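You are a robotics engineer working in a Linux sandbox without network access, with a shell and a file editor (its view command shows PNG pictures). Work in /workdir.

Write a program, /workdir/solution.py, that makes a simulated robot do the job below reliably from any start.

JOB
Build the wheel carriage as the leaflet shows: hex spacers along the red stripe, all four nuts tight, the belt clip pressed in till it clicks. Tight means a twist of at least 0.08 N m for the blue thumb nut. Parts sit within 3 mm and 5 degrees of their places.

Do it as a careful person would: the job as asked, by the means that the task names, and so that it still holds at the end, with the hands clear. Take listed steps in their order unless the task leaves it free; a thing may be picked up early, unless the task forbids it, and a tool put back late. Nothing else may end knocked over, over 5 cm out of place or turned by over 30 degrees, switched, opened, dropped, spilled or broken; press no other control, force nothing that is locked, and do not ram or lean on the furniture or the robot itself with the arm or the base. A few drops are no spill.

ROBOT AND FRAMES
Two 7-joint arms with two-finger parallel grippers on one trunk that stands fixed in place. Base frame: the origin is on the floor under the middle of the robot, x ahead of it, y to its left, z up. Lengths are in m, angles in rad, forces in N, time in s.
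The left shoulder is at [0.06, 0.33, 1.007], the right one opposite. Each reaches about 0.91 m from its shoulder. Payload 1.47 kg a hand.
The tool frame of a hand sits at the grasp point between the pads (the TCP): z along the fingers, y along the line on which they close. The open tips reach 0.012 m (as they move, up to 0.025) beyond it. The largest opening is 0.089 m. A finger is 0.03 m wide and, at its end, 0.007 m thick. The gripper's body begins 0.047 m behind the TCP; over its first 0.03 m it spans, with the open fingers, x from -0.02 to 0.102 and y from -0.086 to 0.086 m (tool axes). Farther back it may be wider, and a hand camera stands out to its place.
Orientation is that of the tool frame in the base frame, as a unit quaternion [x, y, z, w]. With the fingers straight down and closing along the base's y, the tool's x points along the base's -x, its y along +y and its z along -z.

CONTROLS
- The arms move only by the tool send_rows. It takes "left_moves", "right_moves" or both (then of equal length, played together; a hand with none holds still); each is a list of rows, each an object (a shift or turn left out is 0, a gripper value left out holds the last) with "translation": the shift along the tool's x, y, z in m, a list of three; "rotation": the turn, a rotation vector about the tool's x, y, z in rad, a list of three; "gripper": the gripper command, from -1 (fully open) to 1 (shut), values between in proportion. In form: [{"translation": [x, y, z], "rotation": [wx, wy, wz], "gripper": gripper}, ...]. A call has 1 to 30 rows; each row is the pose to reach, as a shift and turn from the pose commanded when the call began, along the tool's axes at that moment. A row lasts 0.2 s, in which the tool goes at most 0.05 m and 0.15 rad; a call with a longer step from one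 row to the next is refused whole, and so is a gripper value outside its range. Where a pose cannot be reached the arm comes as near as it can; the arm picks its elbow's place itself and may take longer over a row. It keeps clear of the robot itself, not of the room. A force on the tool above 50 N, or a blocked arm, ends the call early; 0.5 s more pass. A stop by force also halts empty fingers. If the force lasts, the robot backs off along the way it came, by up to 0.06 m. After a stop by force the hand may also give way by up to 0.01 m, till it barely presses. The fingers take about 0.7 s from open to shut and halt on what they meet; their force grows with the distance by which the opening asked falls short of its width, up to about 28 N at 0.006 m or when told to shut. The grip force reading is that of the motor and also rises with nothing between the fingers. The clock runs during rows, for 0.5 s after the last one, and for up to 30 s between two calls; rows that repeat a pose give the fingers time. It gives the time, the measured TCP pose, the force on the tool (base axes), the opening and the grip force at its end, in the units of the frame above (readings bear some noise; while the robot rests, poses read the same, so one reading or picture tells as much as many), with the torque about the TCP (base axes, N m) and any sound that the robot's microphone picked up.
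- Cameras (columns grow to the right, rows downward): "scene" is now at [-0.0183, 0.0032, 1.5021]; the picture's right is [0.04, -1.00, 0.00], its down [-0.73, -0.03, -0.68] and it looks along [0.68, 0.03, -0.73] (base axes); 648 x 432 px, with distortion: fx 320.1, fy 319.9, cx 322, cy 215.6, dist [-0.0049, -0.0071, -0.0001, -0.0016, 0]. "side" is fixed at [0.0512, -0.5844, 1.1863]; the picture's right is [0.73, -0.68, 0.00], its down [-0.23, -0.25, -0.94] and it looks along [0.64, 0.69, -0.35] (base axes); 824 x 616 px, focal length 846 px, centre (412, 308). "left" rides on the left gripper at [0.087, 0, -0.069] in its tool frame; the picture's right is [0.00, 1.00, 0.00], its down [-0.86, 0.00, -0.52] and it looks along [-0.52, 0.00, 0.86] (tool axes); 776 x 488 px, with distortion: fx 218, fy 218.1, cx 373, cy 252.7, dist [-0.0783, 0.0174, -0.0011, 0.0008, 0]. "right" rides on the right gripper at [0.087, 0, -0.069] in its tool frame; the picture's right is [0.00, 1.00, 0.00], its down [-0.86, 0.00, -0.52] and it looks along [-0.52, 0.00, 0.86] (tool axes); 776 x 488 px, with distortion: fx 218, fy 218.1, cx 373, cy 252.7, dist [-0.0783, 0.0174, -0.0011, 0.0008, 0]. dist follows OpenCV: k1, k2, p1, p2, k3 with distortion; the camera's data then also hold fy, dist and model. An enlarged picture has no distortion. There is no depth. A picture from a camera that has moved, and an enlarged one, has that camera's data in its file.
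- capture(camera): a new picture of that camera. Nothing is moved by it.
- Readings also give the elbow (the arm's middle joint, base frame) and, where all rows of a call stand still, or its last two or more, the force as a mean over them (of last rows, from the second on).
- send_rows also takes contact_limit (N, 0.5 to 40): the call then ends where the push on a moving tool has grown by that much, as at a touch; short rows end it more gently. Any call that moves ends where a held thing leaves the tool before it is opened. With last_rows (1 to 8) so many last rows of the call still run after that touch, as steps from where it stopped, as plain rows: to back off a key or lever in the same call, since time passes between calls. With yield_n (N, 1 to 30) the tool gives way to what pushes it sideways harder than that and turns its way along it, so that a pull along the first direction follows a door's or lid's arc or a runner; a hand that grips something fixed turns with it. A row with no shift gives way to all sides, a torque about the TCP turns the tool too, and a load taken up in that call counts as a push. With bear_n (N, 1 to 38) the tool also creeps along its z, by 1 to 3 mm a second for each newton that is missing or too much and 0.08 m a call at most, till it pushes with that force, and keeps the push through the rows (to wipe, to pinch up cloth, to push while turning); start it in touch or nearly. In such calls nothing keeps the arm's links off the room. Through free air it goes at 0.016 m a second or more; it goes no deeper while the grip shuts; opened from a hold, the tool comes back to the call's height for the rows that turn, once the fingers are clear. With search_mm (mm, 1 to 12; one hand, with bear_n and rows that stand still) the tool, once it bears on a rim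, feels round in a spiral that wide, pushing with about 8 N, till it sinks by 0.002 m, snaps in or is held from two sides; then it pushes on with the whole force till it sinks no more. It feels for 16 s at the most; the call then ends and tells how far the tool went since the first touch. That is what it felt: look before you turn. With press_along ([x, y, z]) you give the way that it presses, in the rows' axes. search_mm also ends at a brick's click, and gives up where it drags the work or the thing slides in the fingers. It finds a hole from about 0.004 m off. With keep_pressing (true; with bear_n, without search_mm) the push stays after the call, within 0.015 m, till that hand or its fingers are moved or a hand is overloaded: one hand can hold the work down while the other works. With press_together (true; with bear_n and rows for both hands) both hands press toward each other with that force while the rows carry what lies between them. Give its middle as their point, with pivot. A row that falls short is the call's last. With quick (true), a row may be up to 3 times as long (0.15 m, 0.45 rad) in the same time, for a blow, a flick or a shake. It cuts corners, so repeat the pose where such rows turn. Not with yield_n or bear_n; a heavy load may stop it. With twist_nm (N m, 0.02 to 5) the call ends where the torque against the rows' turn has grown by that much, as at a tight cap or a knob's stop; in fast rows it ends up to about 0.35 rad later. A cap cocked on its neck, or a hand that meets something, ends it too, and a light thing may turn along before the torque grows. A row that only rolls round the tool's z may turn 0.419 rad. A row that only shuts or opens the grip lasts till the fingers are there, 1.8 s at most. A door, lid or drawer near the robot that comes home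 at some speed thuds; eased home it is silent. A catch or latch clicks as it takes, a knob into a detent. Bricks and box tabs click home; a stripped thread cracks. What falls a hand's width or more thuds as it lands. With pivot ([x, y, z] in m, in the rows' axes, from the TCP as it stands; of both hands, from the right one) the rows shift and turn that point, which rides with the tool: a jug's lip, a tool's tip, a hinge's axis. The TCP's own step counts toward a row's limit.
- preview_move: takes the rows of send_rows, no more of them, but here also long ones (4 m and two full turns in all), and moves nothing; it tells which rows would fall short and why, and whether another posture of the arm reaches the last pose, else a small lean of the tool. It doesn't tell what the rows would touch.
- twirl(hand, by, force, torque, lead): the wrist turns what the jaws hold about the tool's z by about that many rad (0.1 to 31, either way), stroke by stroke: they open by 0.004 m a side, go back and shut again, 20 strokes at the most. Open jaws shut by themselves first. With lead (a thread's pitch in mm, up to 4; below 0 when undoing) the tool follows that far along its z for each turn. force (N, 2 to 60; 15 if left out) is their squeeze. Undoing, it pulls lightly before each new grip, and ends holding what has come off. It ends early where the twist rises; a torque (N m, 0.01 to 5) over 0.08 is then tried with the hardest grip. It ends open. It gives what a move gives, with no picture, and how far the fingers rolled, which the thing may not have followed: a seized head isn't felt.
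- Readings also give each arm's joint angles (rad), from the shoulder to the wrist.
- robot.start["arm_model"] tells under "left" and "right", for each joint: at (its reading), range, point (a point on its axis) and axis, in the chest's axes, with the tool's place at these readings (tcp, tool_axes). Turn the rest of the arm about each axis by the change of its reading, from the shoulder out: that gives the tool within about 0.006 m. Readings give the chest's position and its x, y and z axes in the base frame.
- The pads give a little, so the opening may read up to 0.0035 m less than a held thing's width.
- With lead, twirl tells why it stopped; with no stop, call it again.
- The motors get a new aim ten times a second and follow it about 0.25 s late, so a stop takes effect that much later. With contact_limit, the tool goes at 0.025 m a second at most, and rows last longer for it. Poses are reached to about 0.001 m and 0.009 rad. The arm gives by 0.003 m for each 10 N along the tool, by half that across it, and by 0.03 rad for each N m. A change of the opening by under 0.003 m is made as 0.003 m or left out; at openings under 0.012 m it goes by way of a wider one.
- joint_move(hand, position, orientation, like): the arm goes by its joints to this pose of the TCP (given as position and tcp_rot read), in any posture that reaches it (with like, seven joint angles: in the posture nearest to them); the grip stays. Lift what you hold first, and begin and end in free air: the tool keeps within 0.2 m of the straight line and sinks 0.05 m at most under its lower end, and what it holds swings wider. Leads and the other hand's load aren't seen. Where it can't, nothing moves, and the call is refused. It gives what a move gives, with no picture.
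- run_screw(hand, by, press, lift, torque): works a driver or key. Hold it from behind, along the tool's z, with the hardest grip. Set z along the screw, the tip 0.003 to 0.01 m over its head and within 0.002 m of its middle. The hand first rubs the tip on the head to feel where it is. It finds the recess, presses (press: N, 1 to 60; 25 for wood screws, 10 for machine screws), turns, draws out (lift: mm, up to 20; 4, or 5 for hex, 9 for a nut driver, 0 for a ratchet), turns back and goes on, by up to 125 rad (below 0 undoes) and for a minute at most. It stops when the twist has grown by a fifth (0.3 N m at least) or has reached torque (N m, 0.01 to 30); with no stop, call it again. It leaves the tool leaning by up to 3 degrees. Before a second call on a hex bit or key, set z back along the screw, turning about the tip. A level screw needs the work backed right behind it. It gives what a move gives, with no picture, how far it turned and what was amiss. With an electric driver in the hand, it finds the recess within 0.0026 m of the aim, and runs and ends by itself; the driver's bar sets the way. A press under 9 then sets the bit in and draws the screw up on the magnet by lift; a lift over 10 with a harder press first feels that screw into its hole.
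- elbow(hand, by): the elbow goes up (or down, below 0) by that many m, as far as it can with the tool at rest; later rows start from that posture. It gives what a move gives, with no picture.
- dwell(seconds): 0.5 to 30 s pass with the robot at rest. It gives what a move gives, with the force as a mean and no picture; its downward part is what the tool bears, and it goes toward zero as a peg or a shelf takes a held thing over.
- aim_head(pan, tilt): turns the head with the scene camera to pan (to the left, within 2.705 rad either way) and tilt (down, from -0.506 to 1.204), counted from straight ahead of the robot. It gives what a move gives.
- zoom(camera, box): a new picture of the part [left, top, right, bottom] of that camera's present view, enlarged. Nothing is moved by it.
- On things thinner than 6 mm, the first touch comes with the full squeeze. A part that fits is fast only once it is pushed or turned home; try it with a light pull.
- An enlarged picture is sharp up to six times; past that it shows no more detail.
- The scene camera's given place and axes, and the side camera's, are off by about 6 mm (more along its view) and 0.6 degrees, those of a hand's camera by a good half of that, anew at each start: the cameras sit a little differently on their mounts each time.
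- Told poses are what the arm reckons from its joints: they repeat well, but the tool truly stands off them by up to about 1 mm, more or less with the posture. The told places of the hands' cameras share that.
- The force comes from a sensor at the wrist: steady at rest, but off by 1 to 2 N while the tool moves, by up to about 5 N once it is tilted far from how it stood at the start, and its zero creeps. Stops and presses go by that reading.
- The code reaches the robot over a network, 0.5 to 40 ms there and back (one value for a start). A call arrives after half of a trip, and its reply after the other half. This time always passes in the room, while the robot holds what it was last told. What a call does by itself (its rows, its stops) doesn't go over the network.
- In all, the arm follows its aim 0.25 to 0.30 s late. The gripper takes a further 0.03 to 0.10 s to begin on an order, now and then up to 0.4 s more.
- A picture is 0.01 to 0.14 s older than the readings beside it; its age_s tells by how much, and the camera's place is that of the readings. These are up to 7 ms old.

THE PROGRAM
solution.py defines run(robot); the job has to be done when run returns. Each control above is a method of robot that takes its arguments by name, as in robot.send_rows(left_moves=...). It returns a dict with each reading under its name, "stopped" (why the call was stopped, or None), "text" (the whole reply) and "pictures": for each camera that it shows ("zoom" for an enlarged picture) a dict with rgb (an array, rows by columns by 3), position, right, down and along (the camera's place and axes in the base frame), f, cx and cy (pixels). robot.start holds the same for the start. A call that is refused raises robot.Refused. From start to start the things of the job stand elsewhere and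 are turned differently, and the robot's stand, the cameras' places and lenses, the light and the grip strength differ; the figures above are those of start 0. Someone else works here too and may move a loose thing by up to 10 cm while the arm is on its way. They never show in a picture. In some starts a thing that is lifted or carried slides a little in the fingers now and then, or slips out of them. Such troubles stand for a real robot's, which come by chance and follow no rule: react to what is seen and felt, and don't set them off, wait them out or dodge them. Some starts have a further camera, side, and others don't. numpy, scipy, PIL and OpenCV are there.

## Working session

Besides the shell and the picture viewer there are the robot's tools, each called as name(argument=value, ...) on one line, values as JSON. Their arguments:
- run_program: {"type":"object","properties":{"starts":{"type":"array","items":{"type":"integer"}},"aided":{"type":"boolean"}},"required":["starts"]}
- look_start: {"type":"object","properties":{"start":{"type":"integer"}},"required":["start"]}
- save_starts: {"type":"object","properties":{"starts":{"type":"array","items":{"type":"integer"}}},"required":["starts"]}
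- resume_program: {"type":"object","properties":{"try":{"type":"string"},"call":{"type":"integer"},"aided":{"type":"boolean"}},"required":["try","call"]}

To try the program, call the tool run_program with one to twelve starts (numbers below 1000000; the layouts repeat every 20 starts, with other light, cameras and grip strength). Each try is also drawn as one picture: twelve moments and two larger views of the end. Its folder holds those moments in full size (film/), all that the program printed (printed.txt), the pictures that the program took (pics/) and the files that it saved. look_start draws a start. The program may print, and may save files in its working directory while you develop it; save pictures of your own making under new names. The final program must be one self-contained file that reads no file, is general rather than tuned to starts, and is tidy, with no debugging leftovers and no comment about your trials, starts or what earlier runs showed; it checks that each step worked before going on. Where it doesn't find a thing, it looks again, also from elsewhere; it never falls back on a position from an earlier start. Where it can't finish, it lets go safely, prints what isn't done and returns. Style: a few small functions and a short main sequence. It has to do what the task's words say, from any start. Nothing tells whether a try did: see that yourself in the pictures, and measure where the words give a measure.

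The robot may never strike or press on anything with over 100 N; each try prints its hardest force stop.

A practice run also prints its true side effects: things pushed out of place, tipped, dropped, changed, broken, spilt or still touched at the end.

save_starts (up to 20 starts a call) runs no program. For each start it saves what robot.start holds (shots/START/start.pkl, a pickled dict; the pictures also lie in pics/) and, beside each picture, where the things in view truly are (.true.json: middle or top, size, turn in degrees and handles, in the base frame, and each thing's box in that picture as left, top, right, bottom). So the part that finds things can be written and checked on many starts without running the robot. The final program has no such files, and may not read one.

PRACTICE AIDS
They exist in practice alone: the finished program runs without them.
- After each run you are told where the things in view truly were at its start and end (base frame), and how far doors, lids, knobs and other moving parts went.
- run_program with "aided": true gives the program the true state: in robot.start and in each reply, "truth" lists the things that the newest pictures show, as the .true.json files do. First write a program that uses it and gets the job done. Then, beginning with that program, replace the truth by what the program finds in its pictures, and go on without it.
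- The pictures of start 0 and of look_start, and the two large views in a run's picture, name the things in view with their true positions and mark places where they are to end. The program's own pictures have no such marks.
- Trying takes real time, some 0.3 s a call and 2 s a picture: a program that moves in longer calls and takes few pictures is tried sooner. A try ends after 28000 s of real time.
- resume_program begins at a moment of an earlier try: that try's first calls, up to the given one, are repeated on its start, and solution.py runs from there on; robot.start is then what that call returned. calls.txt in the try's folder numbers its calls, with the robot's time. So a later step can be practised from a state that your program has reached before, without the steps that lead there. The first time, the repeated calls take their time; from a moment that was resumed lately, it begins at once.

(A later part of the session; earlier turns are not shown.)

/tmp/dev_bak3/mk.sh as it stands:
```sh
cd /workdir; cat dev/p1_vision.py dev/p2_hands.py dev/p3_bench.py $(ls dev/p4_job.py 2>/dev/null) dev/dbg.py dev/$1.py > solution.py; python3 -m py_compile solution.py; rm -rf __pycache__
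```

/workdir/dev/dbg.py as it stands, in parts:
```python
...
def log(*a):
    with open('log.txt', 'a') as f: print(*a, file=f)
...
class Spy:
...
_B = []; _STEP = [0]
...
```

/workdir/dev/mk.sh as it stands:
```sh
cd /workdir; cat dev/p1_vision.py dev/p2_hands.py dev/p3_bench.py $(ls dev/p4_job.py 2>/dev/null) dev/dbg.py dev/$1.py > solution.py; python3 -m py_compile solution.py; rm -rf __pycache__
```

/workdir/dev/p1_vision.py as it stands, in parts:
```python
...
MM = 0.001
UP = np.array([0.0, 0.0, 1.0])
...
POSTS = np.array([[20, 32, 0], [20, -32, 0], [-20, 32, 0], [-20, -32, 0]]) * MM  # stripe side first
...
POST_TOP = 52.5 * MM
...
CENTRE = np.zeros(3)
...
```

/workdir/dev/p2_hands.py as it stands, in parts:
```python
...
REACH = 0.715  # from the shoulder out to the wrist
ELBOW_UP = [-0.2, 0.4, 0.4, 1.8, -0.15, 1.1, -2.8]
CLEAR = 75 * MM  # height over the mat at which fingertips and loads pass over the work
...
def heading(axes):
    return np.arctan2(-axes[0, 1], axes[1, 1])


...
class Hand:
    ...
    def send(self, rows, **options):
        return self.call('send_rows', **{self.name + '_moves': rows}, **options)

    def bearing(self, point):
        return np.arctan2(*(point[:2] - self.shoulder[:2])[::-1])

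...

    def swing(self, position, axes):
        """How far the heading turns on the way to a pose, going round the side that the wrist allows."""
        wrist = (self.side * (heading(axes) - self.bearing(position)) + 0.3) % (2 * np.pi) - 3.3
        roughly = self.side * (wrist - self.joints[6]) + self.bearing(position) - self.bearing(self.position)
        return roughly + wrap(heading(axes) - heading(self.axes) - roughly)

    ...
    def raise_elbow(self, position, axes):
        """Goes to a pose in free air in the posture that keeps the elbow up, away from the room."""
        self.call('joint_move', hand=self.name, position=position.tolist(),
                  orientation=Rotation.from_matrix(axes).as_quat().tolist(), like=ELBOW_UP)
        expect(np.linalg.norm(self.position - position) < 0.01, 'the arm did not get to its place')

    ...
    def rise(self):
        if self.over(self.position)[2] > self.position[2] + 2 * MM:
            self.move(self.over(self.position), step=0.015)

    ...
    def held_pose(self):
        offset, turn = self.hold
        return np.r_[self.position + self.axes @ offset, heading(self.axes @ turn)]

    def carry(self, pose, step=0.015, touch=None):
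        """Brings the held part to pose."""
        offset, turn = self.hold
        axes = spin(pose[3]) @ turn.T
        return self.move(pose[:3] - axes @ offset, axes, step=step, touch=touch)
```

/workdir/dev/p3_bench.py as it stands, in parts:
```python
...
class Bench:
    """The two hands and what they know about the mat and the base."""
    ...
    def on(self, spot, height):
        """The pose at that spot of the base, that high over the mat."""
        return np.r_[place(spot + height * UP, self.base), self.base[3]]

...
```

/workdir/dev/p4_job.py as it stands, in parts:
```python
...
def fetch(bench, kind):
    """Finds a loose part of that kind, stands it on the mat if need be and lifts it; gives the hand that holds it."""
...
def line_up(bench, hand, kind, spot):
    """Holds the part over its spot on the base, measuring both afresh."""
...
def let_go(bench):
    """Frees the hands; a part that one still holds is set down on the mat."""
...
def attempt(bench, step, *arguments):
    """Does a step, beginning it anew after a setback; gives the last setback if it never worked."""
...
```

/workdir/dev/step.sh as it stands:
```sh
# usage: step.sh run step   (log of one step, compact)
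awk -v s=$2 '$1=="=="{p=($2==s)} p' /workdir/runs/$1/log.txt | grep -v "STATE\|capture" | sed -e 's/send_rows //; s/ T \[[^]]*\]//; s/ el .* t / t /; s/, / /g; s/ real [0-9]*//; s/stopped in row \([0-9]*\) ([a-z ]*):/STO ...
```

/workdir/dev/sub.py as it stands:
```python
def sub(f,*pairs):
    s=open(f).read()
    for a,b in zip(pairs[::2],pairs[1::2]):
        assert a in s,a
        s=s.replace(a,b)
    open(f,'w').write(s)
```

```bash
cd /workdir; python3 - <<'E'
import sys; sys.path.insert(0,'dev')
from sub import sub
sub('dev/p2_hands.py',
'''    def swing(self, position, axes):
        """How far the heading turns on the way to a pose, going round the side that the wrist allows."""
        wrist = (self.side * (heading(axes) - self.bearing(position)) + 0.3) % (2 * np.pi) - 3.3
        roughly = self.side * (wrist - self.joints[6]) + self.bearing(position) - self.bearing(self.position)
''','''    def wrist(self, position, axes):
        """Roughly the last joint's angle at a pose."""
        return (self.side * (heading(axes) - self.bearing(position)) + 0.3) % (2 * np.pi) - 3.3

    def swing(self, position, axes):
        """How far the heading turns on the way to a pose, going round the side that the wrist allows."""
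        roughly = self.side * (self.wrist(position, axes) - self.joints[6]) + self.bearing(position) - self.bearing(self.position)
''',"like=ELBOW_UP)","like=[*ELBOW_UP, self.wrist(position, axes)])","1.1, -2.8]","1.1]")
E
cat > dev/e12.py <<'E'
def wiggle(hand, kind):
    down = (hand.axes.T @ -UP).tolist()
    t = np.arange(1, 25) / 24
    r = 1.1 * MM * np.sin(2 * np.pi * 3 * t); a = np.pi * t
    rows = [dict(translation=(hand.axes.T @ [x, y, 0]).tolist(), rotation=(hand.axes.T @ [0, 0, w]).tolist())
            for x, y, w in zip(r * np.cos(a), r * np.sin(a), 0.02 * np.sin(2 * np.pi * 2 * t) * (kind == 'plate'))]
    return hand.send(rows, bear_n=3, press_along=down)
def spiral(hand, kind):
    return hand.send([{}] * 3, bear_n=4, search_mm=3, press_along=(hand.axes.T @ -UP).tolist())
@guard
def run(robot):
    robot = Spy(robot); b = Bench(robot); _B.append(b)
    attempt(b, get_ready); attempt(b, bring_base)
    for kind, spot, seat in (('hex', POSTS[0], 8 * MM), ('plate', CENTRE, 8 * MM)):
        hand, out = None, []
        for i, off in enumerate([(0.6, 0), (0.6, 0), (0, -0.7), (0, -0.7), (-0.6, 0.5), (-0.6, 0.5), (1.6, 0), (1.6, 0), (-1, -1.6), (-1, -1.6)]):
            try:
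                if hand is None or hand.hold is None: hand = fetch(b, kind)
                f = (wiggle, spiral)[i % 2]; off = np.r_[off, 0] * MM
                line_up(b, hand, kind, spot)
                hand.carry(b.on(spot + off, POST_TOP + 3 * MM))
                hs = []
                for k in range(4):
                    goal = hand.held_pose() * [1, 1, 0, 1] + [0, 0, hand.floor + 30 * MM, 0]
                    if hand.held_pose()[2] - hand.floor > 34 * MM: hand.carry(goal, 4 * MM, touch=4)
                    hs.append(round((hand.held_pose()[2] - hand.floor) / MM))
                    if hs[-1] < 34 or k == 3: break
                    t0 = robot.last['time_s']; r = f(hand, kind); log('   TEXT', r['text'][r['text'].find('head pan') + 30:].replace('\n', ' ; ')[:300])
                    hs.append('%s%d(%ds)' % (f.__name__[0], (hand.held_pose()[2] - hand.floor) / MM, r['time_s'] - t0))
                out.append(' '.join(map(str, hs))); hand.rise()
            except Setback as e:
                out.append(str(e)); let_go(b)
        print(kind, ' | '.join(out)); let_go(b)
E
sh dev/mk.sh e12
```

```text
(no output)
```

run_program(starts=[13,14,15])

```text
start 13: the program ran to its end; ended at 475 s after 227 calls; force stops 0; side effects: none; picture: runs/022_start13/film.png
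truly, at the start (base frame, m): carriage base plate middle [0.74, -0.01, 0.774], turned -89.0 degrees; round spacer middle [0.624, 0.083, 0.752], turned -89.0 degrees; round spacer middle [0.622, 0.175, 0.752], turned -89.0 degrees; black guide wheel middle [0.632, -0.102, 0.753], turned -89.0 degrees; round spacer middle [0.623, 0.129, 0.752], turned -89.0 degrees; round spacer middle [0.621, 0.221, 0.752], turned -89.0 degrees; black guide wheel middle [0.633, -0.157, 0.753], turned -89.0 degrees; brass hex spacer middle [0.679, 0.084, 0.752], turned -89.0 degrees; brass hex spacer middle [0.677, 0.176, 0.752], turned -89.0 degrees; black guide wheel middle [0.634, -0.212, 0.753], turned -89.0 degrees; brass hex spacer middle [0.678, 0.13, 0.752], turned -89.0 degrees; brass hex spacer middle [0.676, 0.222, 0.752], turned -89.0 degrees; black guide wheel middle [0.635, -0.267, 0.753], turned -89.0 degrees; carriage top plate middle [0.792, 0.166, 0.762], turned -89.0 degrees; blue thumb nut middle [0.697, -0.106, 0.754], turned -89.0 degrees; blue thumb nut middle [0.698, -0.158, 0.754], turned -89.0 degrees
truly, at the end (base frame, m): carriage base plate middle [0.638, -0.014, 0.774], turned -88.0 degrees; round spacer middle [0.624, 0.083, 0.752], turned -89.0 degrees; round spacer middle [0.622, 0.175, 0.752], turned -89.0 degrees; black guide wheel middle [0.632, -0.102, 0.753], turned -89.0 degrees; round spacer middle [0.623, 0.129, 0.752], turned -89.0 degrees; round spacer middle [0.621, 0.221, 0.752], turned -89.0 degrees; black guide wheel middle [0.633, -0.157, 0.753], turned -89.0 degrees; brass hex spacer middle [0.72, 0.202, 0.752], turned -95.0 degrees; brass hex spacer middle [0.677, 0.176, 0.752], turned -89.0 degrees; black guide wheel middle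 [0.634, -0.212, 0.753], turned -89.0 degrees; brass hex spacer middle [0.678, 0.13, 0.752], turned -89.0 degrees; brass hex spacer middle [0.676, 0.222, 0.752], turned -89.0 degrees; black guide wheel middle [0.636, -0.267, 0.753], turned -89.0 degrees; carriage top plate middle [0.724, 0.157, 0.758], turned -99.0 degrees; blue thumb nut middle [0.697, -0.106, 0.754], turned -89.0 degrees; blue thumb nut middle [0.698, -0.158, 0.754], turned -89.0 degrees
hex 30 | 30 | 51 w14(5s) 14 | 52 s7(16s) 8 | 30 | 30 | 52 w51(5s) 52 w51(5s) 52 w51(5s) 52 | 52 s51(17s) 52 s51(17s) 52 s7(10s) 7 | 52 w51(5s) 52 w51(5s) 52 w51(5s) 51 | 51 s7(20s) 8
plate 30 | 30 | 30 | 31 | 30 | 30 | 52 w44(5s) 30 | 52 s7(6s) 8 | 30 | the plate slid in the fingers

start 14: the program ran to its end; ended at 573 s after 279 calls; force stops 0; side effects: none; picture: runs/022_start14/film.png
truly, at the start (base frame, m): carriage base plate middle [0.751, 0.004, 0.774], turned -90.0 degrees; round spacer middle [0.636, 0.099, 0.752], turned -90.0 degrees; round spacer middle [0.636, 0.191, 0.752], turned -90.0 degrees; black guide wheel middle [0.641, -0.086, 0.753], turned -90.0 degrees; round spacer middle [0.636, 0.145, 0.752], turned -90.0 degrees; round spacer middle [0.636, 0.237, 0.752], turned -90.0 degrees; black guide wheel middle [0.641, -0.141, 0.753], turned -90.0 degrees; brass hex spacer middle [0.691, 0.099, 0.752], turned -90.0 degrees; brass hex spacer middle [0.691, 0.191, 0.752], turned -90.0 degrees; black guide wheel middle [0.641, -0.196, 0.753], turned -90.0 degrees; brass hex spacer middle [0.691, 0.145, 0.752], turned -90.0 degrees; brass hex spacer middle [0.691, 0.237, 0.752], turned -90.0 degrees; black guide wheel middle [0.641, -0.251, 0.753], turned -90.0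 degrees; carriage top plate middle [0.806, 0.179, 0.762], turned -90.0 degrees; blue thumb nut middle [0.706, -0.091, 0.754], turned -90.0 degrees; blue thumb nut middle [0.706, -0.143, 0.754], turned -90.0 degrees
truly, at the end (base frame, m): carriage base plate middle [0.644, 0.012, 0.774], turned -89.0 degrees; round spacer middle [0.636, 0.099, 0.752], turned -90.0 degrees; round spacer middle [0.636, 0.191, 0.752], turned -90.0 degrees; black guide wheel middle [0.641, -0.086, 0.753], turned -90.0 degrees; round spacer middle [0.636, 0.145, 0.752], turned -90.0 degrees; round spacer middle [0.636, 0.237, 0.752], turned -90.0 degrees; black guide wheel middle [0.641, -0.141, 0.753], turned -90.0 degrees; brass hex spacer middle [0.739, 0.233, 0.752], turned -92.0 degrees; brass hex spacer middle [0.691, 0.191, 0.752], turned -90.0 degrees; black guide wheel middle [0.641, -0.196, 0.753], turned -90.0 degrees; brass hex spacer middle [0.691, 0.145, 0.752], turned -90.0 degrees; brass hex spacer middle [0.691, 0.237, 0.752], turned -90.0 degrees; black guide wheel middle [0.641, -0.251, 0.753], turned -90.0 degrees; carriage top plate middle [0.644, 0.013, 0.761], turned -89.0 degrees; blue thumb nut middle [0.706, -0.091, 0.754], turned -90.0 degrees; blue thumb nut middle [0.706, -0.143, 0.754], turned -90.0 degrees
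hex 39 w28(5s) 29 | 39 s7(6s) 8 | 39 w8(5s) 8 | 51 s7(7s) 8 | 39 w28(5s) 29 | 39 s7(6s) 8 | 52 w51(5s) 52 w29(5s) 29 | 50 s7(21s) 7 | 51 w51(5s) 51 w51(5s) 51 w51(5s) 51 | 51 s51(17s) 51 s6(7s) 7
plate 39 w9(5s) 9 | a part slipped out of the fingers | no plate is to be seen | a part is out of reach | no plate is to be seen | no plate is to be seen | a part is out of reach | no plate is to be seen | no plate is to be seen | a part is out of reach

start 15: the program ran to its end; ended at 540 s after 284 calls; force stops 0; side effects: none; picture: runs/022_start15/film.png
truly, at the start (base frame, m): carriage base plate middle [0.748, -0.003, 0.774], turned -89.0 degrees; round spacer middle [0.632, 0.09, 0.752], turned -89.0 degrees; round spacer middle [0.63, 0.182, 0.752], turned -89.0 degrees; black guide wheel middle [0.639, -0.094, 0.753], turned -89.0 degrees; round spacer middle [0.631, 0.136, 0.752], turned -89.0 degrees; round spacer middle [0.63, 0.228, 0.752], turned -89.0 degrees; black guide wheel middle [0.64, -0.149, 0.753], turned -89.0 degrees; brass hex spacer middle [0.687, 0.091, 0.752], turned -89.0 degrees; brass hex spacer middle [0.685, 0.183, 0.752], turned -89.0 degrees; black guide wheel middle [0.641, -0.204, 0.753], turned -89.0 degrees; brass hex spacer middle [0.686, 0.137, 0.752], turned -89.0 degrees; brass hex spacer middle [0.685, 0.229, 0.752], turned -89.0 degrees; black guide wheel middle [0.642, -0.259, 0.753], turned -89.0 degrees; carriage top plate middle [0.8, 0.173, 0.762], turned -89.0 degrees; blue thumb nut middle [0.704, -0.098, 0.754], turned -89.0 degrees; blue thumb nut middle [0.705, -0.15, 0.754], turned -89.0 degrees
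truly, at the end (base frame, m): carriage base plate middle [0.652, -0.007, 0.774], turned -88.0 degrees; round spacer middle [0.632, 0.09, 0.752], turned -89.0 degrees; round spacer middle [0.63, 0.182, 0.752], turned -89.0 degrees; black guide wheel middle [0.639, -0.094, 0.753], turned -89.0 degrees; round spacer middle [0.631, 0.136, 0.752], turned -89.0 degrees; round spacer middle [0.63, 0.228, 0.752], turned -89.0 degrees; black guide wheel middle [0.64, -0.149, 0.753], turned -89.0 degrees; brass hex spacer middle [0.735, 0.219, 0.752], turned -94.0 degrees; brass hex spacer middle [0.741, 0.161, 0.752], turned -89.0 degrees; black guide wheel middle [0.641, -0.204, 0.753], turned -89.0 degrees; brass hex spacer middle [0.686, 0.136, 0.752], turned -90.0 degrees; brass hex spacer middle [0.684, 0.233, 0.752], turned -82.0 degrees; black guide wheel middle [0.642, -0.259, 0.753], turned -89.0 degrees; carriage top plate middle [0.755, 0.187, 0.762], turned -96.0 degrees; blue thumb nut middle [0.705, -0.099, 0.754], turned -89.0 degrees; blue thumb nut middle [0.705, -0.151, 0.754], turned -89.0 degrees
hex 30 | 30 | 39 w7(5s) 8 | 51 s38(3s) 39 s7(6s) 7 | 30 | 31 | 52 w41(5s) 30 | 52 s38(4s) 30 | 52 w51(5s) 52 w51(5s) 52 w19(5s) 20 | 52 s52(17s) 52 s51(17s) 51 s7(7s) 7
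plate the plate slid in the fingers | the fingers met something beside the plate askew | the fingers met something beside the plate askew | the grip missed the plate askew | the grip missed the plate askew | the fingers met something beside the plate askew | the fingers met something beside the plate askew | the grip missed the plate askew | the grip missed the plate askew | the grip missed the plate askew
```

```bash
cd /workdir; sh dev/step.sh 021_start16 14 110 | sed -n '1,16p;44,62p'; python3 dev/lm.py 021_start16 3 0.62 $(sh dev/step.sh 021_start16 14 | grep " zoom " | awk '{print $1}' | sed -n '1,2p;4p;8,9p;17p')
```

```text
== 14 put_plate_on 
294 left 13  p [658.9 154.1 974.0] e [-0.1 -14.7 0.0] F [-0.6 -0.8 -0.8] w 88.9 0.0 t 496.3  
295 zoom left 
296 left 11  p [790.7 167.0 847.9] e [-1.4 -9.6 -0.1] F [-0.6 -0.6 -0.4] w 28.8 0.0 t 501.0  
297 zoom left 
    fit plate [792.43 166.94 756.45 -1.3] share 0.30
298 zoom left 
299 left 4  p [794.7 166.6 847.8] e [-1.3 -9.1 -0.1] F [-0.5 -0.7 -0.5] w 28.8 0.1 t 503.4  
300 left 19 {'cl': 3} p [794.2 167.1 788.4] e [-1.4 -9.1 0.3] F [-0.3 -0.4 -0.3] w 28.8 0.0 t 507.8  
301 left 1  p [794.2 167.0 788.5] e [-1.4 -9.1 0.3] F [-0.8 -0.5 -0.1] w 18.5 27.9 t 508.8  
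302 left 10  p [794.5 166.9 847.9] e [-1.4 -9.1 0.3] F [-0.6 -0.7 -0.7] w 18.5 27.5 t 511.3  
303 left 16  p [680.8 177.9 855.6] e [-1.4 -9.1 0.3] F [-0.5 -0.3 -0.7] w 18.5 27.1 t 515.1  
304 left 24 {'cl': 3} p [680.3 177.9 779.4] e [-1.4 -9.1 0.3] F [-0.1 -0.6 0.0] w 18.5 28.2 t 520.1 STOP22 F
305 left 1  p [680.2 178.0 779.3] e [-1.4 -9.1 0.3] F [-0.6 -0.7 -0.1] w 26.0 0.2 t 521.1  
306 left 11  p [680.6 177.4 849.0] e [-1.4 -9.1 0.3] F [-0.4 -0.6 -0.3] w 26.0 0.0 t 523.8  
307 left 5  p [678.4 177.6 848.1] e [-1.3 -0.2 -0.1] F [-0.7 -0.1 0.1] w 28.8 0.0 t 525.4  
332 left 1  p [679.4 177.6 778.3] e [-8.1 -0.1 -0.3] F [-0.4 -0.4 -0.1] w 26.0 0.1 t 578.0  
333 left 11  p [679.1 177.5 848.0] e [-8.1 -0.0 -0.3] F [-0.5 0.1 -0.1] w 26.0 0.1 t 580.8  
334 left 1  p [679.0 178.2 847.9] e [-8.1 -0.4 -0.5] F [-0.4 -0.1 0.2] w 32.8 0.3 t 581.8  
335 right 1  p [577.4 -256.2 974.0] e [-5.7 -0.2 0.2] F [0.1 0.2 -0.1] w 88.9 0.1 t 582.5  
336 left 11  p [630.5 -6.7 849.1] e [1.0 -0.1 -0.1] F [-0.3 -0.2 0.2] w 88.9 0.1 t 585.3  
337 zoom left 
    fit posts [630.43 -7.42 748.47 0.4] share 0.69
338 zoom left 
    fit plate [629.71 -8.84 786.08 -89.67] share 0.21
  NOTE seated plate None
339 left 5  p [675.3 -7.5 848.3] e [-0.1 -0.0 -0.1] F [-0.7 -0.2 0.1] w 88.9 0.2 t 587.9  
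340 zoom left 
    fit plate [620.91 3.01 799.29 -1.41] share 0.28
    fit plate [629.66 -4.27 800.45 -89.52] share 0.19
    fit plate [761.8 -10.6 1007.63 -268.9] share 0.07
    fit plate [620.24 -19.13 800.43 -1.29] share 0.20
    fit plate [621.2 15.36 799.57 -1.4] share 0.23
    fit plate [638.52 -4.21 800.62 -89.57] share 0.24
341 left 12  p [658.9 153.2 974.1] e [-0.1 -14.5 0.2] F [-0.5 -0.4 -0.5] w 88.9 0.0 t 593.9  
```

View /workdir/dev/m.png

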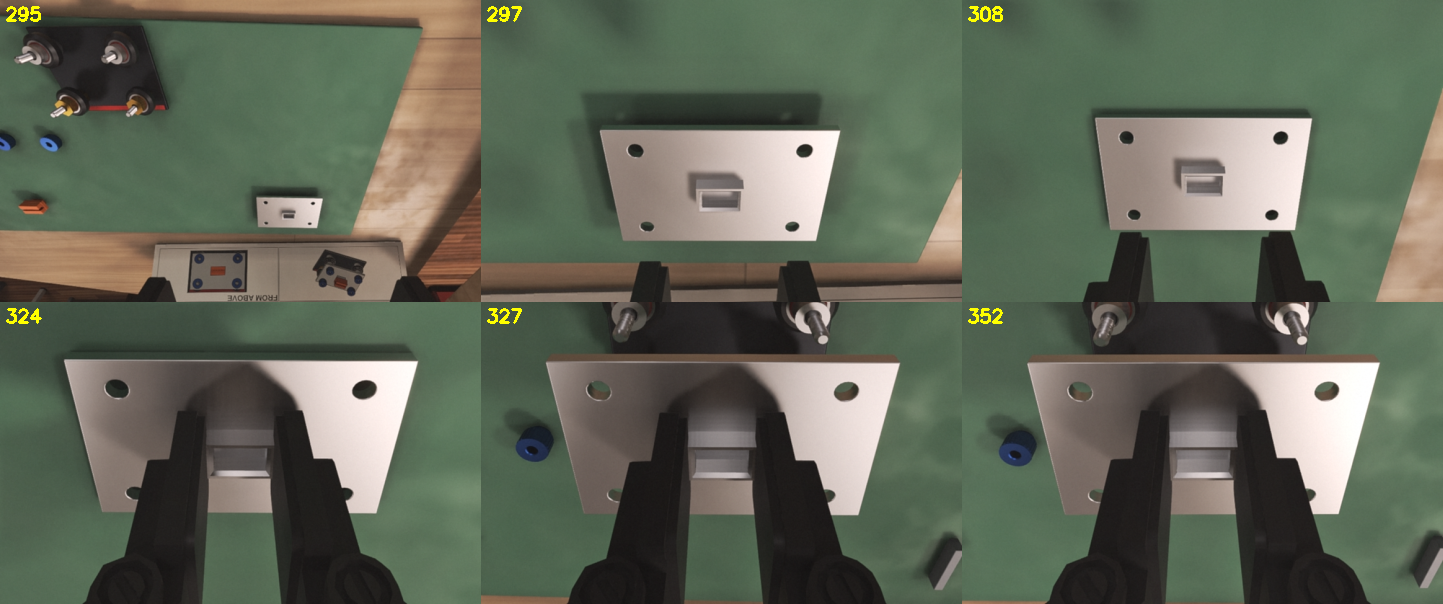

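```bash
cd /workdir; ls; ls dev; wc -l dev/p*.py; cat dev/mk.sh; cat dev/p1_vision.py
```

```text
dev
pics
runs
shots
solution.py
start0
a1.py
base0.py
chk.py
cont.py
dbg.py
e1.py
e10.py
e11.py
e12.py
e2.py
e3.py
e4.py
e5.py
e6.py
e7.py
e8.py
e9.py
full.py
geo0.py
geo1.py
lm.py
m.png
m1.png
m2.png
m_scene.png
m_side.png
mk.sh
mont.py
mounts.pkl
p1_vision.py
p2_hands.py
p3_bench.py
p4_job.py
res.sh
sh.sh
step.sh
sub.py
summ.py
t1.py
t10.py
t11.py
t2.py
t3.py
t4.py
t5.py
t6.py
t7.py
t8.py
t9.py
  338 dev/p1_vision.py
  182 dev/p2_hands.py
   96 dev/p3_bench.py
  461 dev/p4_job.py
 1077 total
cd /workdir; cat dev/p1_vision.py dev/p2_hands.py dev/p3_bench.py $(ls dev/p4_job.py 2>/dev/null) dev/dbg.py dev/$1.py > solution.py; python3 -m py_compile solution.py; rm -rf __pycache__
"""Builds the wheel carriage of the leaflet with two arms and their hand cameras.

Lengths are in m. A pose is [x, y, z, yaw] of the middle of a part's underside; at yaw 0 a
part's long side lies along y and the base's red stripe points away from the robot.
"""
from contextlib import suppress

import cv2
import numpy as np
from scipy.optimize import least_squares
from scipy.spatial.transform import Rotation

MM = 0.001
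UP = np.array([0.0, 0.0, 1.0])

# The kit.
NAMES = dict(round='round spacer', hex='hex spacer', wheel='wheel')
SYMMETRY = {'hex': np.pi / 3, 'clip': np.pi, 'plate': np.pi, 'plate askew': np.pi}  # in yaw
HEIGHT = dict(round=9 * MM, hex=9 * MM, wheel=11 * MM, nut=12 * MM, plate=4 * MM, clip=18.5 * MM, base=8 * MM)
WIDTH = dict(round=12 * MM, hex=12 * MM, wheel=24 * MM, nut=16 * MM, plate=19 * MM, clip=24 * MM, base=69 * MM)
FACE = dict(round=('grey', 4.6), hex=('yellow', 4.4), wheel=('red', 5.8), nut=('blue', 5.6),
            plate=('grey', 20), clip=('yellow', 5.5))  # colour on a ring of that radius (mm)
UPRIGHT = dict(round=0.6, hex=0.7, wheel=0.7, nut=0.58, plate=0.65, clip=0.75)  # share of edges met from close by
POSTS = np.array([[20, 32, 0], [20, -32, 0], [-20, 32, 0], [-20, -32, 0]]) * MM  # stripe side first
BASE_HALF = np.array([34, 48]) * MM
STRIPE = np.array([32, 0, 8]) * MM  # its middle
POST_TOP = 52.5 * MM
SOCKET = 6 * MM
PLATE_STAND = 8.5 * MM
MAT = 3 * MM
CENTRE = np.zeros(3)
SPACERS = ('hex', 'hex', 'round', 'round')
STACK = ((8 * MM, SPACERS), (17 * MM, ('wheel',) * 4), (28 * MM, SPACERS))  # height and parts of each layer
SEAT = dict(plate=37 * MM, nut=45.5 * MM, clip=42.5 * MM)  # where they rest before they are turned or pressed


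# ---------------------------------------------------------------- shapes

def spin(yaw):
    return Rotation.from_euler('z', yaw).as_matrix()


def wrap(angle, period=2 * np.pi):
    return (angle + period / 2) % period - period / 2


def place(points, pose):
    return points @ spin(pose[3]).T + pose[:3]


def line(a, b, count):
    """Edge samples from a to b (given in mm), each a short segment along the edge."""
    a, b = np.array(a) * MM, np.array(b) * MM
    middles = a + (np.arange(count)[:, None] + 0.5) / count * (b - a)
    half = (b - a) / np.linalg.norm(b - a) * 0.1 * MM
    return np.stack([middles - half, middles + half], 1)


def ring(radius, z, count):
    angles = np.arange(count)[:, None] * 2 * np.pi / count + [-0.02, 0.02]
    return np.stack([radius * np.cos(angles), radius * np.sin(angles), z + 0 * angles], -1) * MM


def disc(radius, count=36):
    angles = np.arange(count) * 2 * np.pi / count
    return radius * np.c_[np.cos(angles), np.sin(angles)]


def box(half_x, half_y):
    return np.array([[1, 1], [-1, 1], [-1, -1], [1, -1]]) * [half_x, half_y]


def polygon(corners, z, pitch):
    return np.vstack([line([*a, z], [*b, z], round(np.linalg.norm(b - a) / pitch))
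                      for a, b in zip(corners, np.roll(corners, -1, 0))])


def prism(section, *heights):
    return np.vstack([np.c_[section, np.full(len(section), z)] for z in heights])


def solid(kind, tip=0, roll=0):
    """The convex pieces (the main one first) of a part that is rolled about its axis and tipped toward -x."""
    pieces = dict(round=[prism(disc(6), 0, 9)], hex=[prism(disc(6.93, 6), 0, 9)],
                  wheel=[np.vstack([prism(disc(12), 2.5, 8.5), prism(disc(9.7), 0, 11)])],
                  nut=[prism(disc(8), 3.5, 12), prism(disc(5.75), 0, 3.5)],
                  clip=[prism(box(7, 12), 5, 18.5), prism(box(4, 7), 0, 5)])[kind]
    pieces = [Rotation.from_euler('zy', [roll, -tip], degrees=True).apply(piece * MM) for piece in pieces]
    return [piece - [*pieces[0].mean(0)[:2], np.vstack(pieces)[:, 2].min()] for piece in pieces]


# The ways in which the small parts can come to rest; the bare name stands for upright.
RESTS = {kind: solid(kind) for kind in ('round', 'hex', 'wheel', 'clip')}
FALLEN = {'round on its side': solid('round', 90), 'hex on its side': solid('hex', 90, 30),
          'wheel on its side': solid('wheel', 90), 'nut on its side': solid('nut', 90),
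          'nut upside down': solid('nut', 180), 'clip on its side': solid('clip', 90),
          'clip on its end': solid('clip', 90, 90), 'clip upside down': solid('clip', 180)}
RESTS.update(FALLEN)
HEIGHT.update({rest: np.vstack(pieces)[:, 2].max() for rest, pieces in FALLEN.items()})
WIDTH.update({rest: np.ptp(np.vstack(pieces)[:, :2], axis=0).max() for rest, pieces in FALLEN.items()})
HEIGHT['plate askew'], WIDTH['plate askew'] = HEIGHT['plate'], WIDTH['plate']


def thread(post, eye):
    """The bright threaded end of a post as seen from eye."""
    bearing = np.arctan2(*(eye - post)[1::-1])
    x, y, top = -2.5 * np.sin(bearing), 2.5 * np.cos(bearing), POST_TOP / MM
    sides = [line([s * x, s * y, top - 12], [s * x, s * y, top - 2.5], 10) for s in (1, -1)]
    return np.vstack(sides + [ring(1.5, top, 20)]) + post


def outline(kind, eye):
    """The edges by which a thing is known, in its own frame."""
    top = HEIGHT.get(kind, 0) / MM
    if kind == 'round':
        edges = [ring(6.0, top, 48), ring(3.15, top, 24)]
    elif kind == 'hex':
        edges = [polygon(disc(6.93, 6), top, 0.87), ring(2.7, top, 30)]
    elif kind == 'wheel':
        edges = [ring(8.0, top, 40), ring(6.95, top, 30), ring(4.55, top, 30)]
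    elif kind == 'nut':
        edges = [ring(8.0, top, 54), ring(3.25, top, 20)]
    elif kind == 'plate':
        edges = [polygon(box(29, 44), top, 3)] + [ring(3.0, top, 12) + post for post in POSTS]
    elif kind == 'clip':
        edges = [polygon(box(6.9, 12), top, 1.3)]
    else:
        edges = [thread(post, eye) for post in POSTS]
    return np.vstack(edges)


# ---------------------------------------------------------------- seeing

def slopes(rgb):
    """Colour gradients along the columns and the rows, evened out over light and shade."""
    tone = cv2.GaussianBlur(np.sqrt(rgb.astype(np.float32) + 8), (0, 0), 0.9)
    return cv2.Sobel(tone, -1, 1, 0) / 8, cv2.Sobel(tone, -1, 0, 1) / 8


def sample(image, pixels):
    pixels = pixels.astype(np.float32)
    return cv2.remap(image, pixels[..., 0], pixels[..., 1], cv2.INTER_CUBIC)


def camera_axes(picture):
    return np.column_stack([picture[k] for k in ('right', 'down', 'along')])


class View:
    """A picture with its camera; mount is the turn and shift of the camera off its told place."""

    def __init__(self, picture, mount=np.zeros(6)):
        told = Rotation.from_matrix(camera_axes(picture))
        self.picture, self.rgb = picture, picture['rgb']
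        self.axes = (told * Rotation.from_rotvec(mount[:3])).as_matrix()
        self.eye = picture['position'] + told.apply(mount[3:])
        self.f, self.centre = picture['f'], np.array([picture['cx'], picture['cy']])

    def project(self, points):
        local = (points - self.eye) @ self.axes
        flat = local[..., :2] / np.maximum(local[..., 2:], 1e-3)
        if 'dist' in self.picture:
            r2 = (flat ** 2).sum(-1, keepdims=True).clip(0, 3)
            flat = flat * (1 + self.picture['dist'][0] * r2 + self.picture['dist'][1] * r2 ** 2)
        return self.f * flat + self.centre

    def on_level(self, pixels, z):
        rays = np.concatenate([(pixels - self.centre) / self.f, np.ones_like(pixels[..., :1])], -1) @ self.axes.T
        return self.eye + rays * (z - self.eye[2]) / rays[..., 2:]

    def plan(self, corner, shape, cell):
        """The level plane through corner as seen from above; rows run along x, columns along y."""
        x, y = np.mgrid[:shape[0], :shape[1]] * cell
        return sample(self.rgb, self.project(corner + np.stack([x, y, 0 * x], -1)))

    def edges(self, kind, pose):
        return outline(kind, spin(-pose[3]) @ (self.eye - pose[:3]))


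def peaks(scores, cell, count):
    """Yields the score, layer and offset from the middle of the highest separate peaks in a stack of maps."""
    best, layer = np.max(scores, 0), np.argmax(scores, 0)
    for _ in range(count):
        row, column = np.unravel_index(best.argmax(), best.shape)
        yield best[row, column], layer[row, column], ([row, column] - np.array(best.shape) // 2) * cell
        cv2.circle(best, (int(column), int(row)), int(8 * MM / cell), -1.0, -1)


def search(view, kind, guess, span, turns=(0.0,), count=1):
    """The poses within span (in x and y) of guess at which the outline matches best."""
    top = guess[2] + HEIGHT.get(kind, POST_TOP)
    cell = np.linalg.norm(view.eye - [*guess[:2], top]) / view.f
    traces = [view.on_level(view.project(place(view.edges(kind, pose), pose)), top)[..., :2] - guess[:2]
              for pose in guess + np.outer(turns, [0, 0, 0, 1])]
    rim, reach = int(abs(np.vstack(traces)).max() / cell) + 2, np.ceil(np.ones(2) * span / cell).astype(int)
    gy, gx = slopes(view.plan(np.r_[guess[:2] - (reach + rim) * cell, top], 2 * (reach + rim) + 1, cell))
    xx, yy, xy = (gx * gx).sum(2), (gy * gy).sum(2), (gx * gy).sum(2)
    field = np.dstack([yy - xx, -2 * xy]) / (xx + yy + 0.2 ** 2)[..., None]
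    scores = []
    for trace in traces:
        angle = 2 * np.arctan2(*(trace[:, 1] - trace[:, 0]).T[::-1])
        template = np.zeros((2 * rim + 1, 2 * rim + 1, 2), np.float32)
        rows, columns = np.round(trace.mean(1) / cell).astype(int).T + rim
        np.add.at(template, (rows, columns), np.c_[np.cos(angle), np.sin(angle)] / len(trace))
        scores.append(cv2.matchTemplate(field, template, cv2.TM_CCORR))
    return [guess + np.r_[offset, 0, turns[turn]] for _, turn, offset in peaks(scores, cell, count)]


def fit(view, kind, pose, free):
    """Refines the free entries of pose on the picture's edges; also gives the share of edges met."""
    pose, (gu, gv), edges = pose.copy(), slopes(view.rgb), view.edges(kind, pose)

    def misses(values):
        pose[free], bloom = values[:-1], values[-1]
        return ((view.project(place(edges.mean(1), pose)) - targets) * normals).sum(1) - bloom * brighter

    for reach in (4.0, 2.5, 2.0):
        ends = view.project(place(edges, pose))
        normals = (ends[:, 1] - ends[:, 0])[:, ::-1] * [1, -1]
        normals /= np.linalg.norm(normals, axis=1, keepdims=True)
        steps = np.arange(-reach, reach + 0.01, 0.125)
        probes = ends.mean(1)[:, None] + steps[:, None] * normals[:, None]
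        u, v, (nu, nv) = sample(gu, probes), sample(gv, probes), normals.T[..., None, None]
        across, along = u * nu + v * nv, u * nv - v * nu
        peak = np.arange(len(edges)), np.linalg.norm(across, axis=2).argmax(1)
        strength = np.linalg.norm(across[peak], axis=1)
        good = (strength > np.maximum(0.12, 2 * np.linalg.norm(along[peak], axis=1))) & (abs(steps[peak[1]]) < reach)
        targets, brighter = probes[peak], np.tanh(2 * across[peak].mean(1))
        if good.sum() < 12:
            return pose, 0.0
        result = least_squares(lambda values: np.r_[misses(values)[good], 0.5 * values[-1]], np.r_[pose[free], 0],
                               loss='cauchy', f_scale=0.4, x_scale=np.r_[np.array([MM, MM, MM, 0.02])[free], 5])
        met = good & (abs(misses(result.x)) < 1.0)
    return pose, met.mean()


def colour(view, points):
    """The name of the colour that the picture mostly has at these points."""
    r, g, b = np.median(sample(view.rgb, view.project(points)).reshape(-1, 3), 0) + 1
    if b > 1.35 * r and b > 1.1 * g:
        return 'blue'
    if g > 1.15 * r:
        return 'green'
    if b < 0.85 * g:
        return 'yellow'
    return 'red' if r > 1.3 * g else 'grey'


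def turns_of(kind):
    """The yaws at which an outline looks different."""
    limit, step = dict(hex=(30, 10), clip=(90, 10), plate=(90, 4)).get(kind, (0, 1))
    return np.radians(np.arange(-limit, limit + 1, step))


def confirm(view, kind, pose, least=0.5):
    """The refined pose, if edges and colour there are those of such a part; else None."""
    free = dict(hex=[0, 1, 3], clip=[0, 1, 3], plate=[0, 1, 2, 3]).get(kind, [0, 1])
    pose, share = fit(view, kind, pose, free)
    name, radius = FACE[kind]
    if share > 0.85 or (share >= least and colour(view, place(ring(radius, HEIGHT[kind] / MM, 24), pose)) == name):
        return pose


def locate(view, kind, guess, span, least=0.5):
    """The pose of the part of that kind within span of guess, or None."""
    return confirm(view, kind, search(view, kind, guess, span, turns_of(kind))[0], least)


def upright_parts(view, kind, middle, span, count):
    """The poses of the upright parts of that kind within span of middle."""
    poses = []
    for guess in search(view, kind, middle, span, turns_of(kind), count):
        pose = confirm(view, kind, guess, 0.4)
        if pose is not None and all(np.linalg.norm(pose[:2] - other[:2]) > 0.9 * WIDTH[kind] for other in poses):
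            poses.append(pose)
    return poses


def stands_out(rgb):
    """Where a picture differs from its surroundings other than by being in shade."""
    near, around = cv2.medianBlur(rgb, 3), cv2.medianBlur(rgb, 101)
    ratio = np.log((near + 10.0) / (around + 10.0))
    return ~is_green(near) & ((np.ptp(ratio, axis=2) > 0.2) | (ratio.mean(2) > 0.3) | (ratio.mean(2) < -1.1))


def match(views, kind, guess, span, count=1):
    """The overlaps, rests and poses at which a part's silhouette best covers things within span of guess."""
    cell, rim, level = 0.5 * MM, 64, guess[2] + 7 * MM
    half = int(span / cell) + rim
    options = [(rest, yaw) for rest in RESTS if rest.startswith(kind) for yaw in np.radians(np.arange(0, 360, 7.5))]
    scores = np.zeros((len(options), 2 * (half - rim) + 1, 2 * (half - rim) + 1), np.float32)
    for view in views:
        things = np.uint8(stands_out(view.plan(np.r_[guess[:2] - half * cell, level], [2 * half + 1] * 2, cell)))
        for score, (rest, yaw) in zip(scores, options):
            mask = np.zeros((2 * rim + 1, 2 * rim + 1), np.uint8)
            for piece in RESTS[rest]:
                cast = view.on_level(view.project(place(piece, np.r_[guess[:3], yaw])), level) - guess[:3]
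                cv2.fillConvexPoly(mask, cv2.convexHull(np.int32(8 * (cast[:, 1::-1] / cell + rim))), 1, shift=3)
            inside, near = [cv2.matchTemplate(things, m, cv2.TM_CCORR) for m in (mask, cv2.dilate(mask, np.ones((13, 13))))]
            score += inside / (mask.sum() + near - inside) / len(views)
    return [(score, options[i][0], np.r_[guess[:2] + offset, guess[2], options[i][1]])
            for score, i, offset in peaks(scores, cell, count)]


def find_stripe(view, middle, span):
    """The base's pose by its red stripe, or None."""
    corner = np.r_[middle[:2] - span, middle[2] + STRIPE[2]]
    r, g, b = np.moveaxis(view.plan(corner, (2 * span / MM).astype(int), MM).astype(np.float32), -1, 0)
    red = (r > 1.6 * g + 10) & (b > 0.75 * g)
    count, labels = cv2.connectedComponents(cv2.dilate(red.astype(np.uint8), np.ones((13, 13))))
    for label in range(1, count):
        centre, size, angle = cv2.minAreaRect(np.argwhere(red & (labels == label)))
        if 70 < max(size) < 105 and min(size) < 9:
            for yaw in np.radians(angle + 90 * (size[0] > size[1]) + np.array([0, -180])):
                pose = np.r_[corner + np.r_[centre, 0] * MM - spin(yaw) @ STRIPE, wrap(yaw)]
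                if colour(view, place(ring(12, 8, 24), pose)) == 'grey':
                    return pose


def is_green(rgb):
    r, g, b = np.moveaxis(rgb.astype(np.float32), -1, 0)
    return (g > 1.2 * r + 2) & (g > 1.05 * b + 2)


def find_mat(views):
    """The middle of the mat, at the height where the views agree on it best; None if it isn't seen."""
    cell, best = 5 * MM, (0.3, None)
    for z in np.arange(0.55, 0.95, 0.003):
        corner = np.array([0.2, -0.7, z])
        votes = sum(is_green(view.plan(corner, (190, 280), cell)).astype(np.uint8) for view in views)
        count, labels, stats, _ = cv2.connectedComponentsWithStats(np.minimum(votes, 1))
        shared = np.bincount(labels[votes > 1], minlength=count + 1)
        mat = shared.argmax()
        agreement = (votes[labels == mat] - 1.0).mean() if shared[mat] * cell ** 2 > 0.02 else 0
        if agreement > best[0]:
            middle = cv2.minAreaRect(np.argwhere((labels == mat) & (votes > 1)))[0]
            best = agreement, corner + np.r_[middle, 0] * cell
    return best[1]
```

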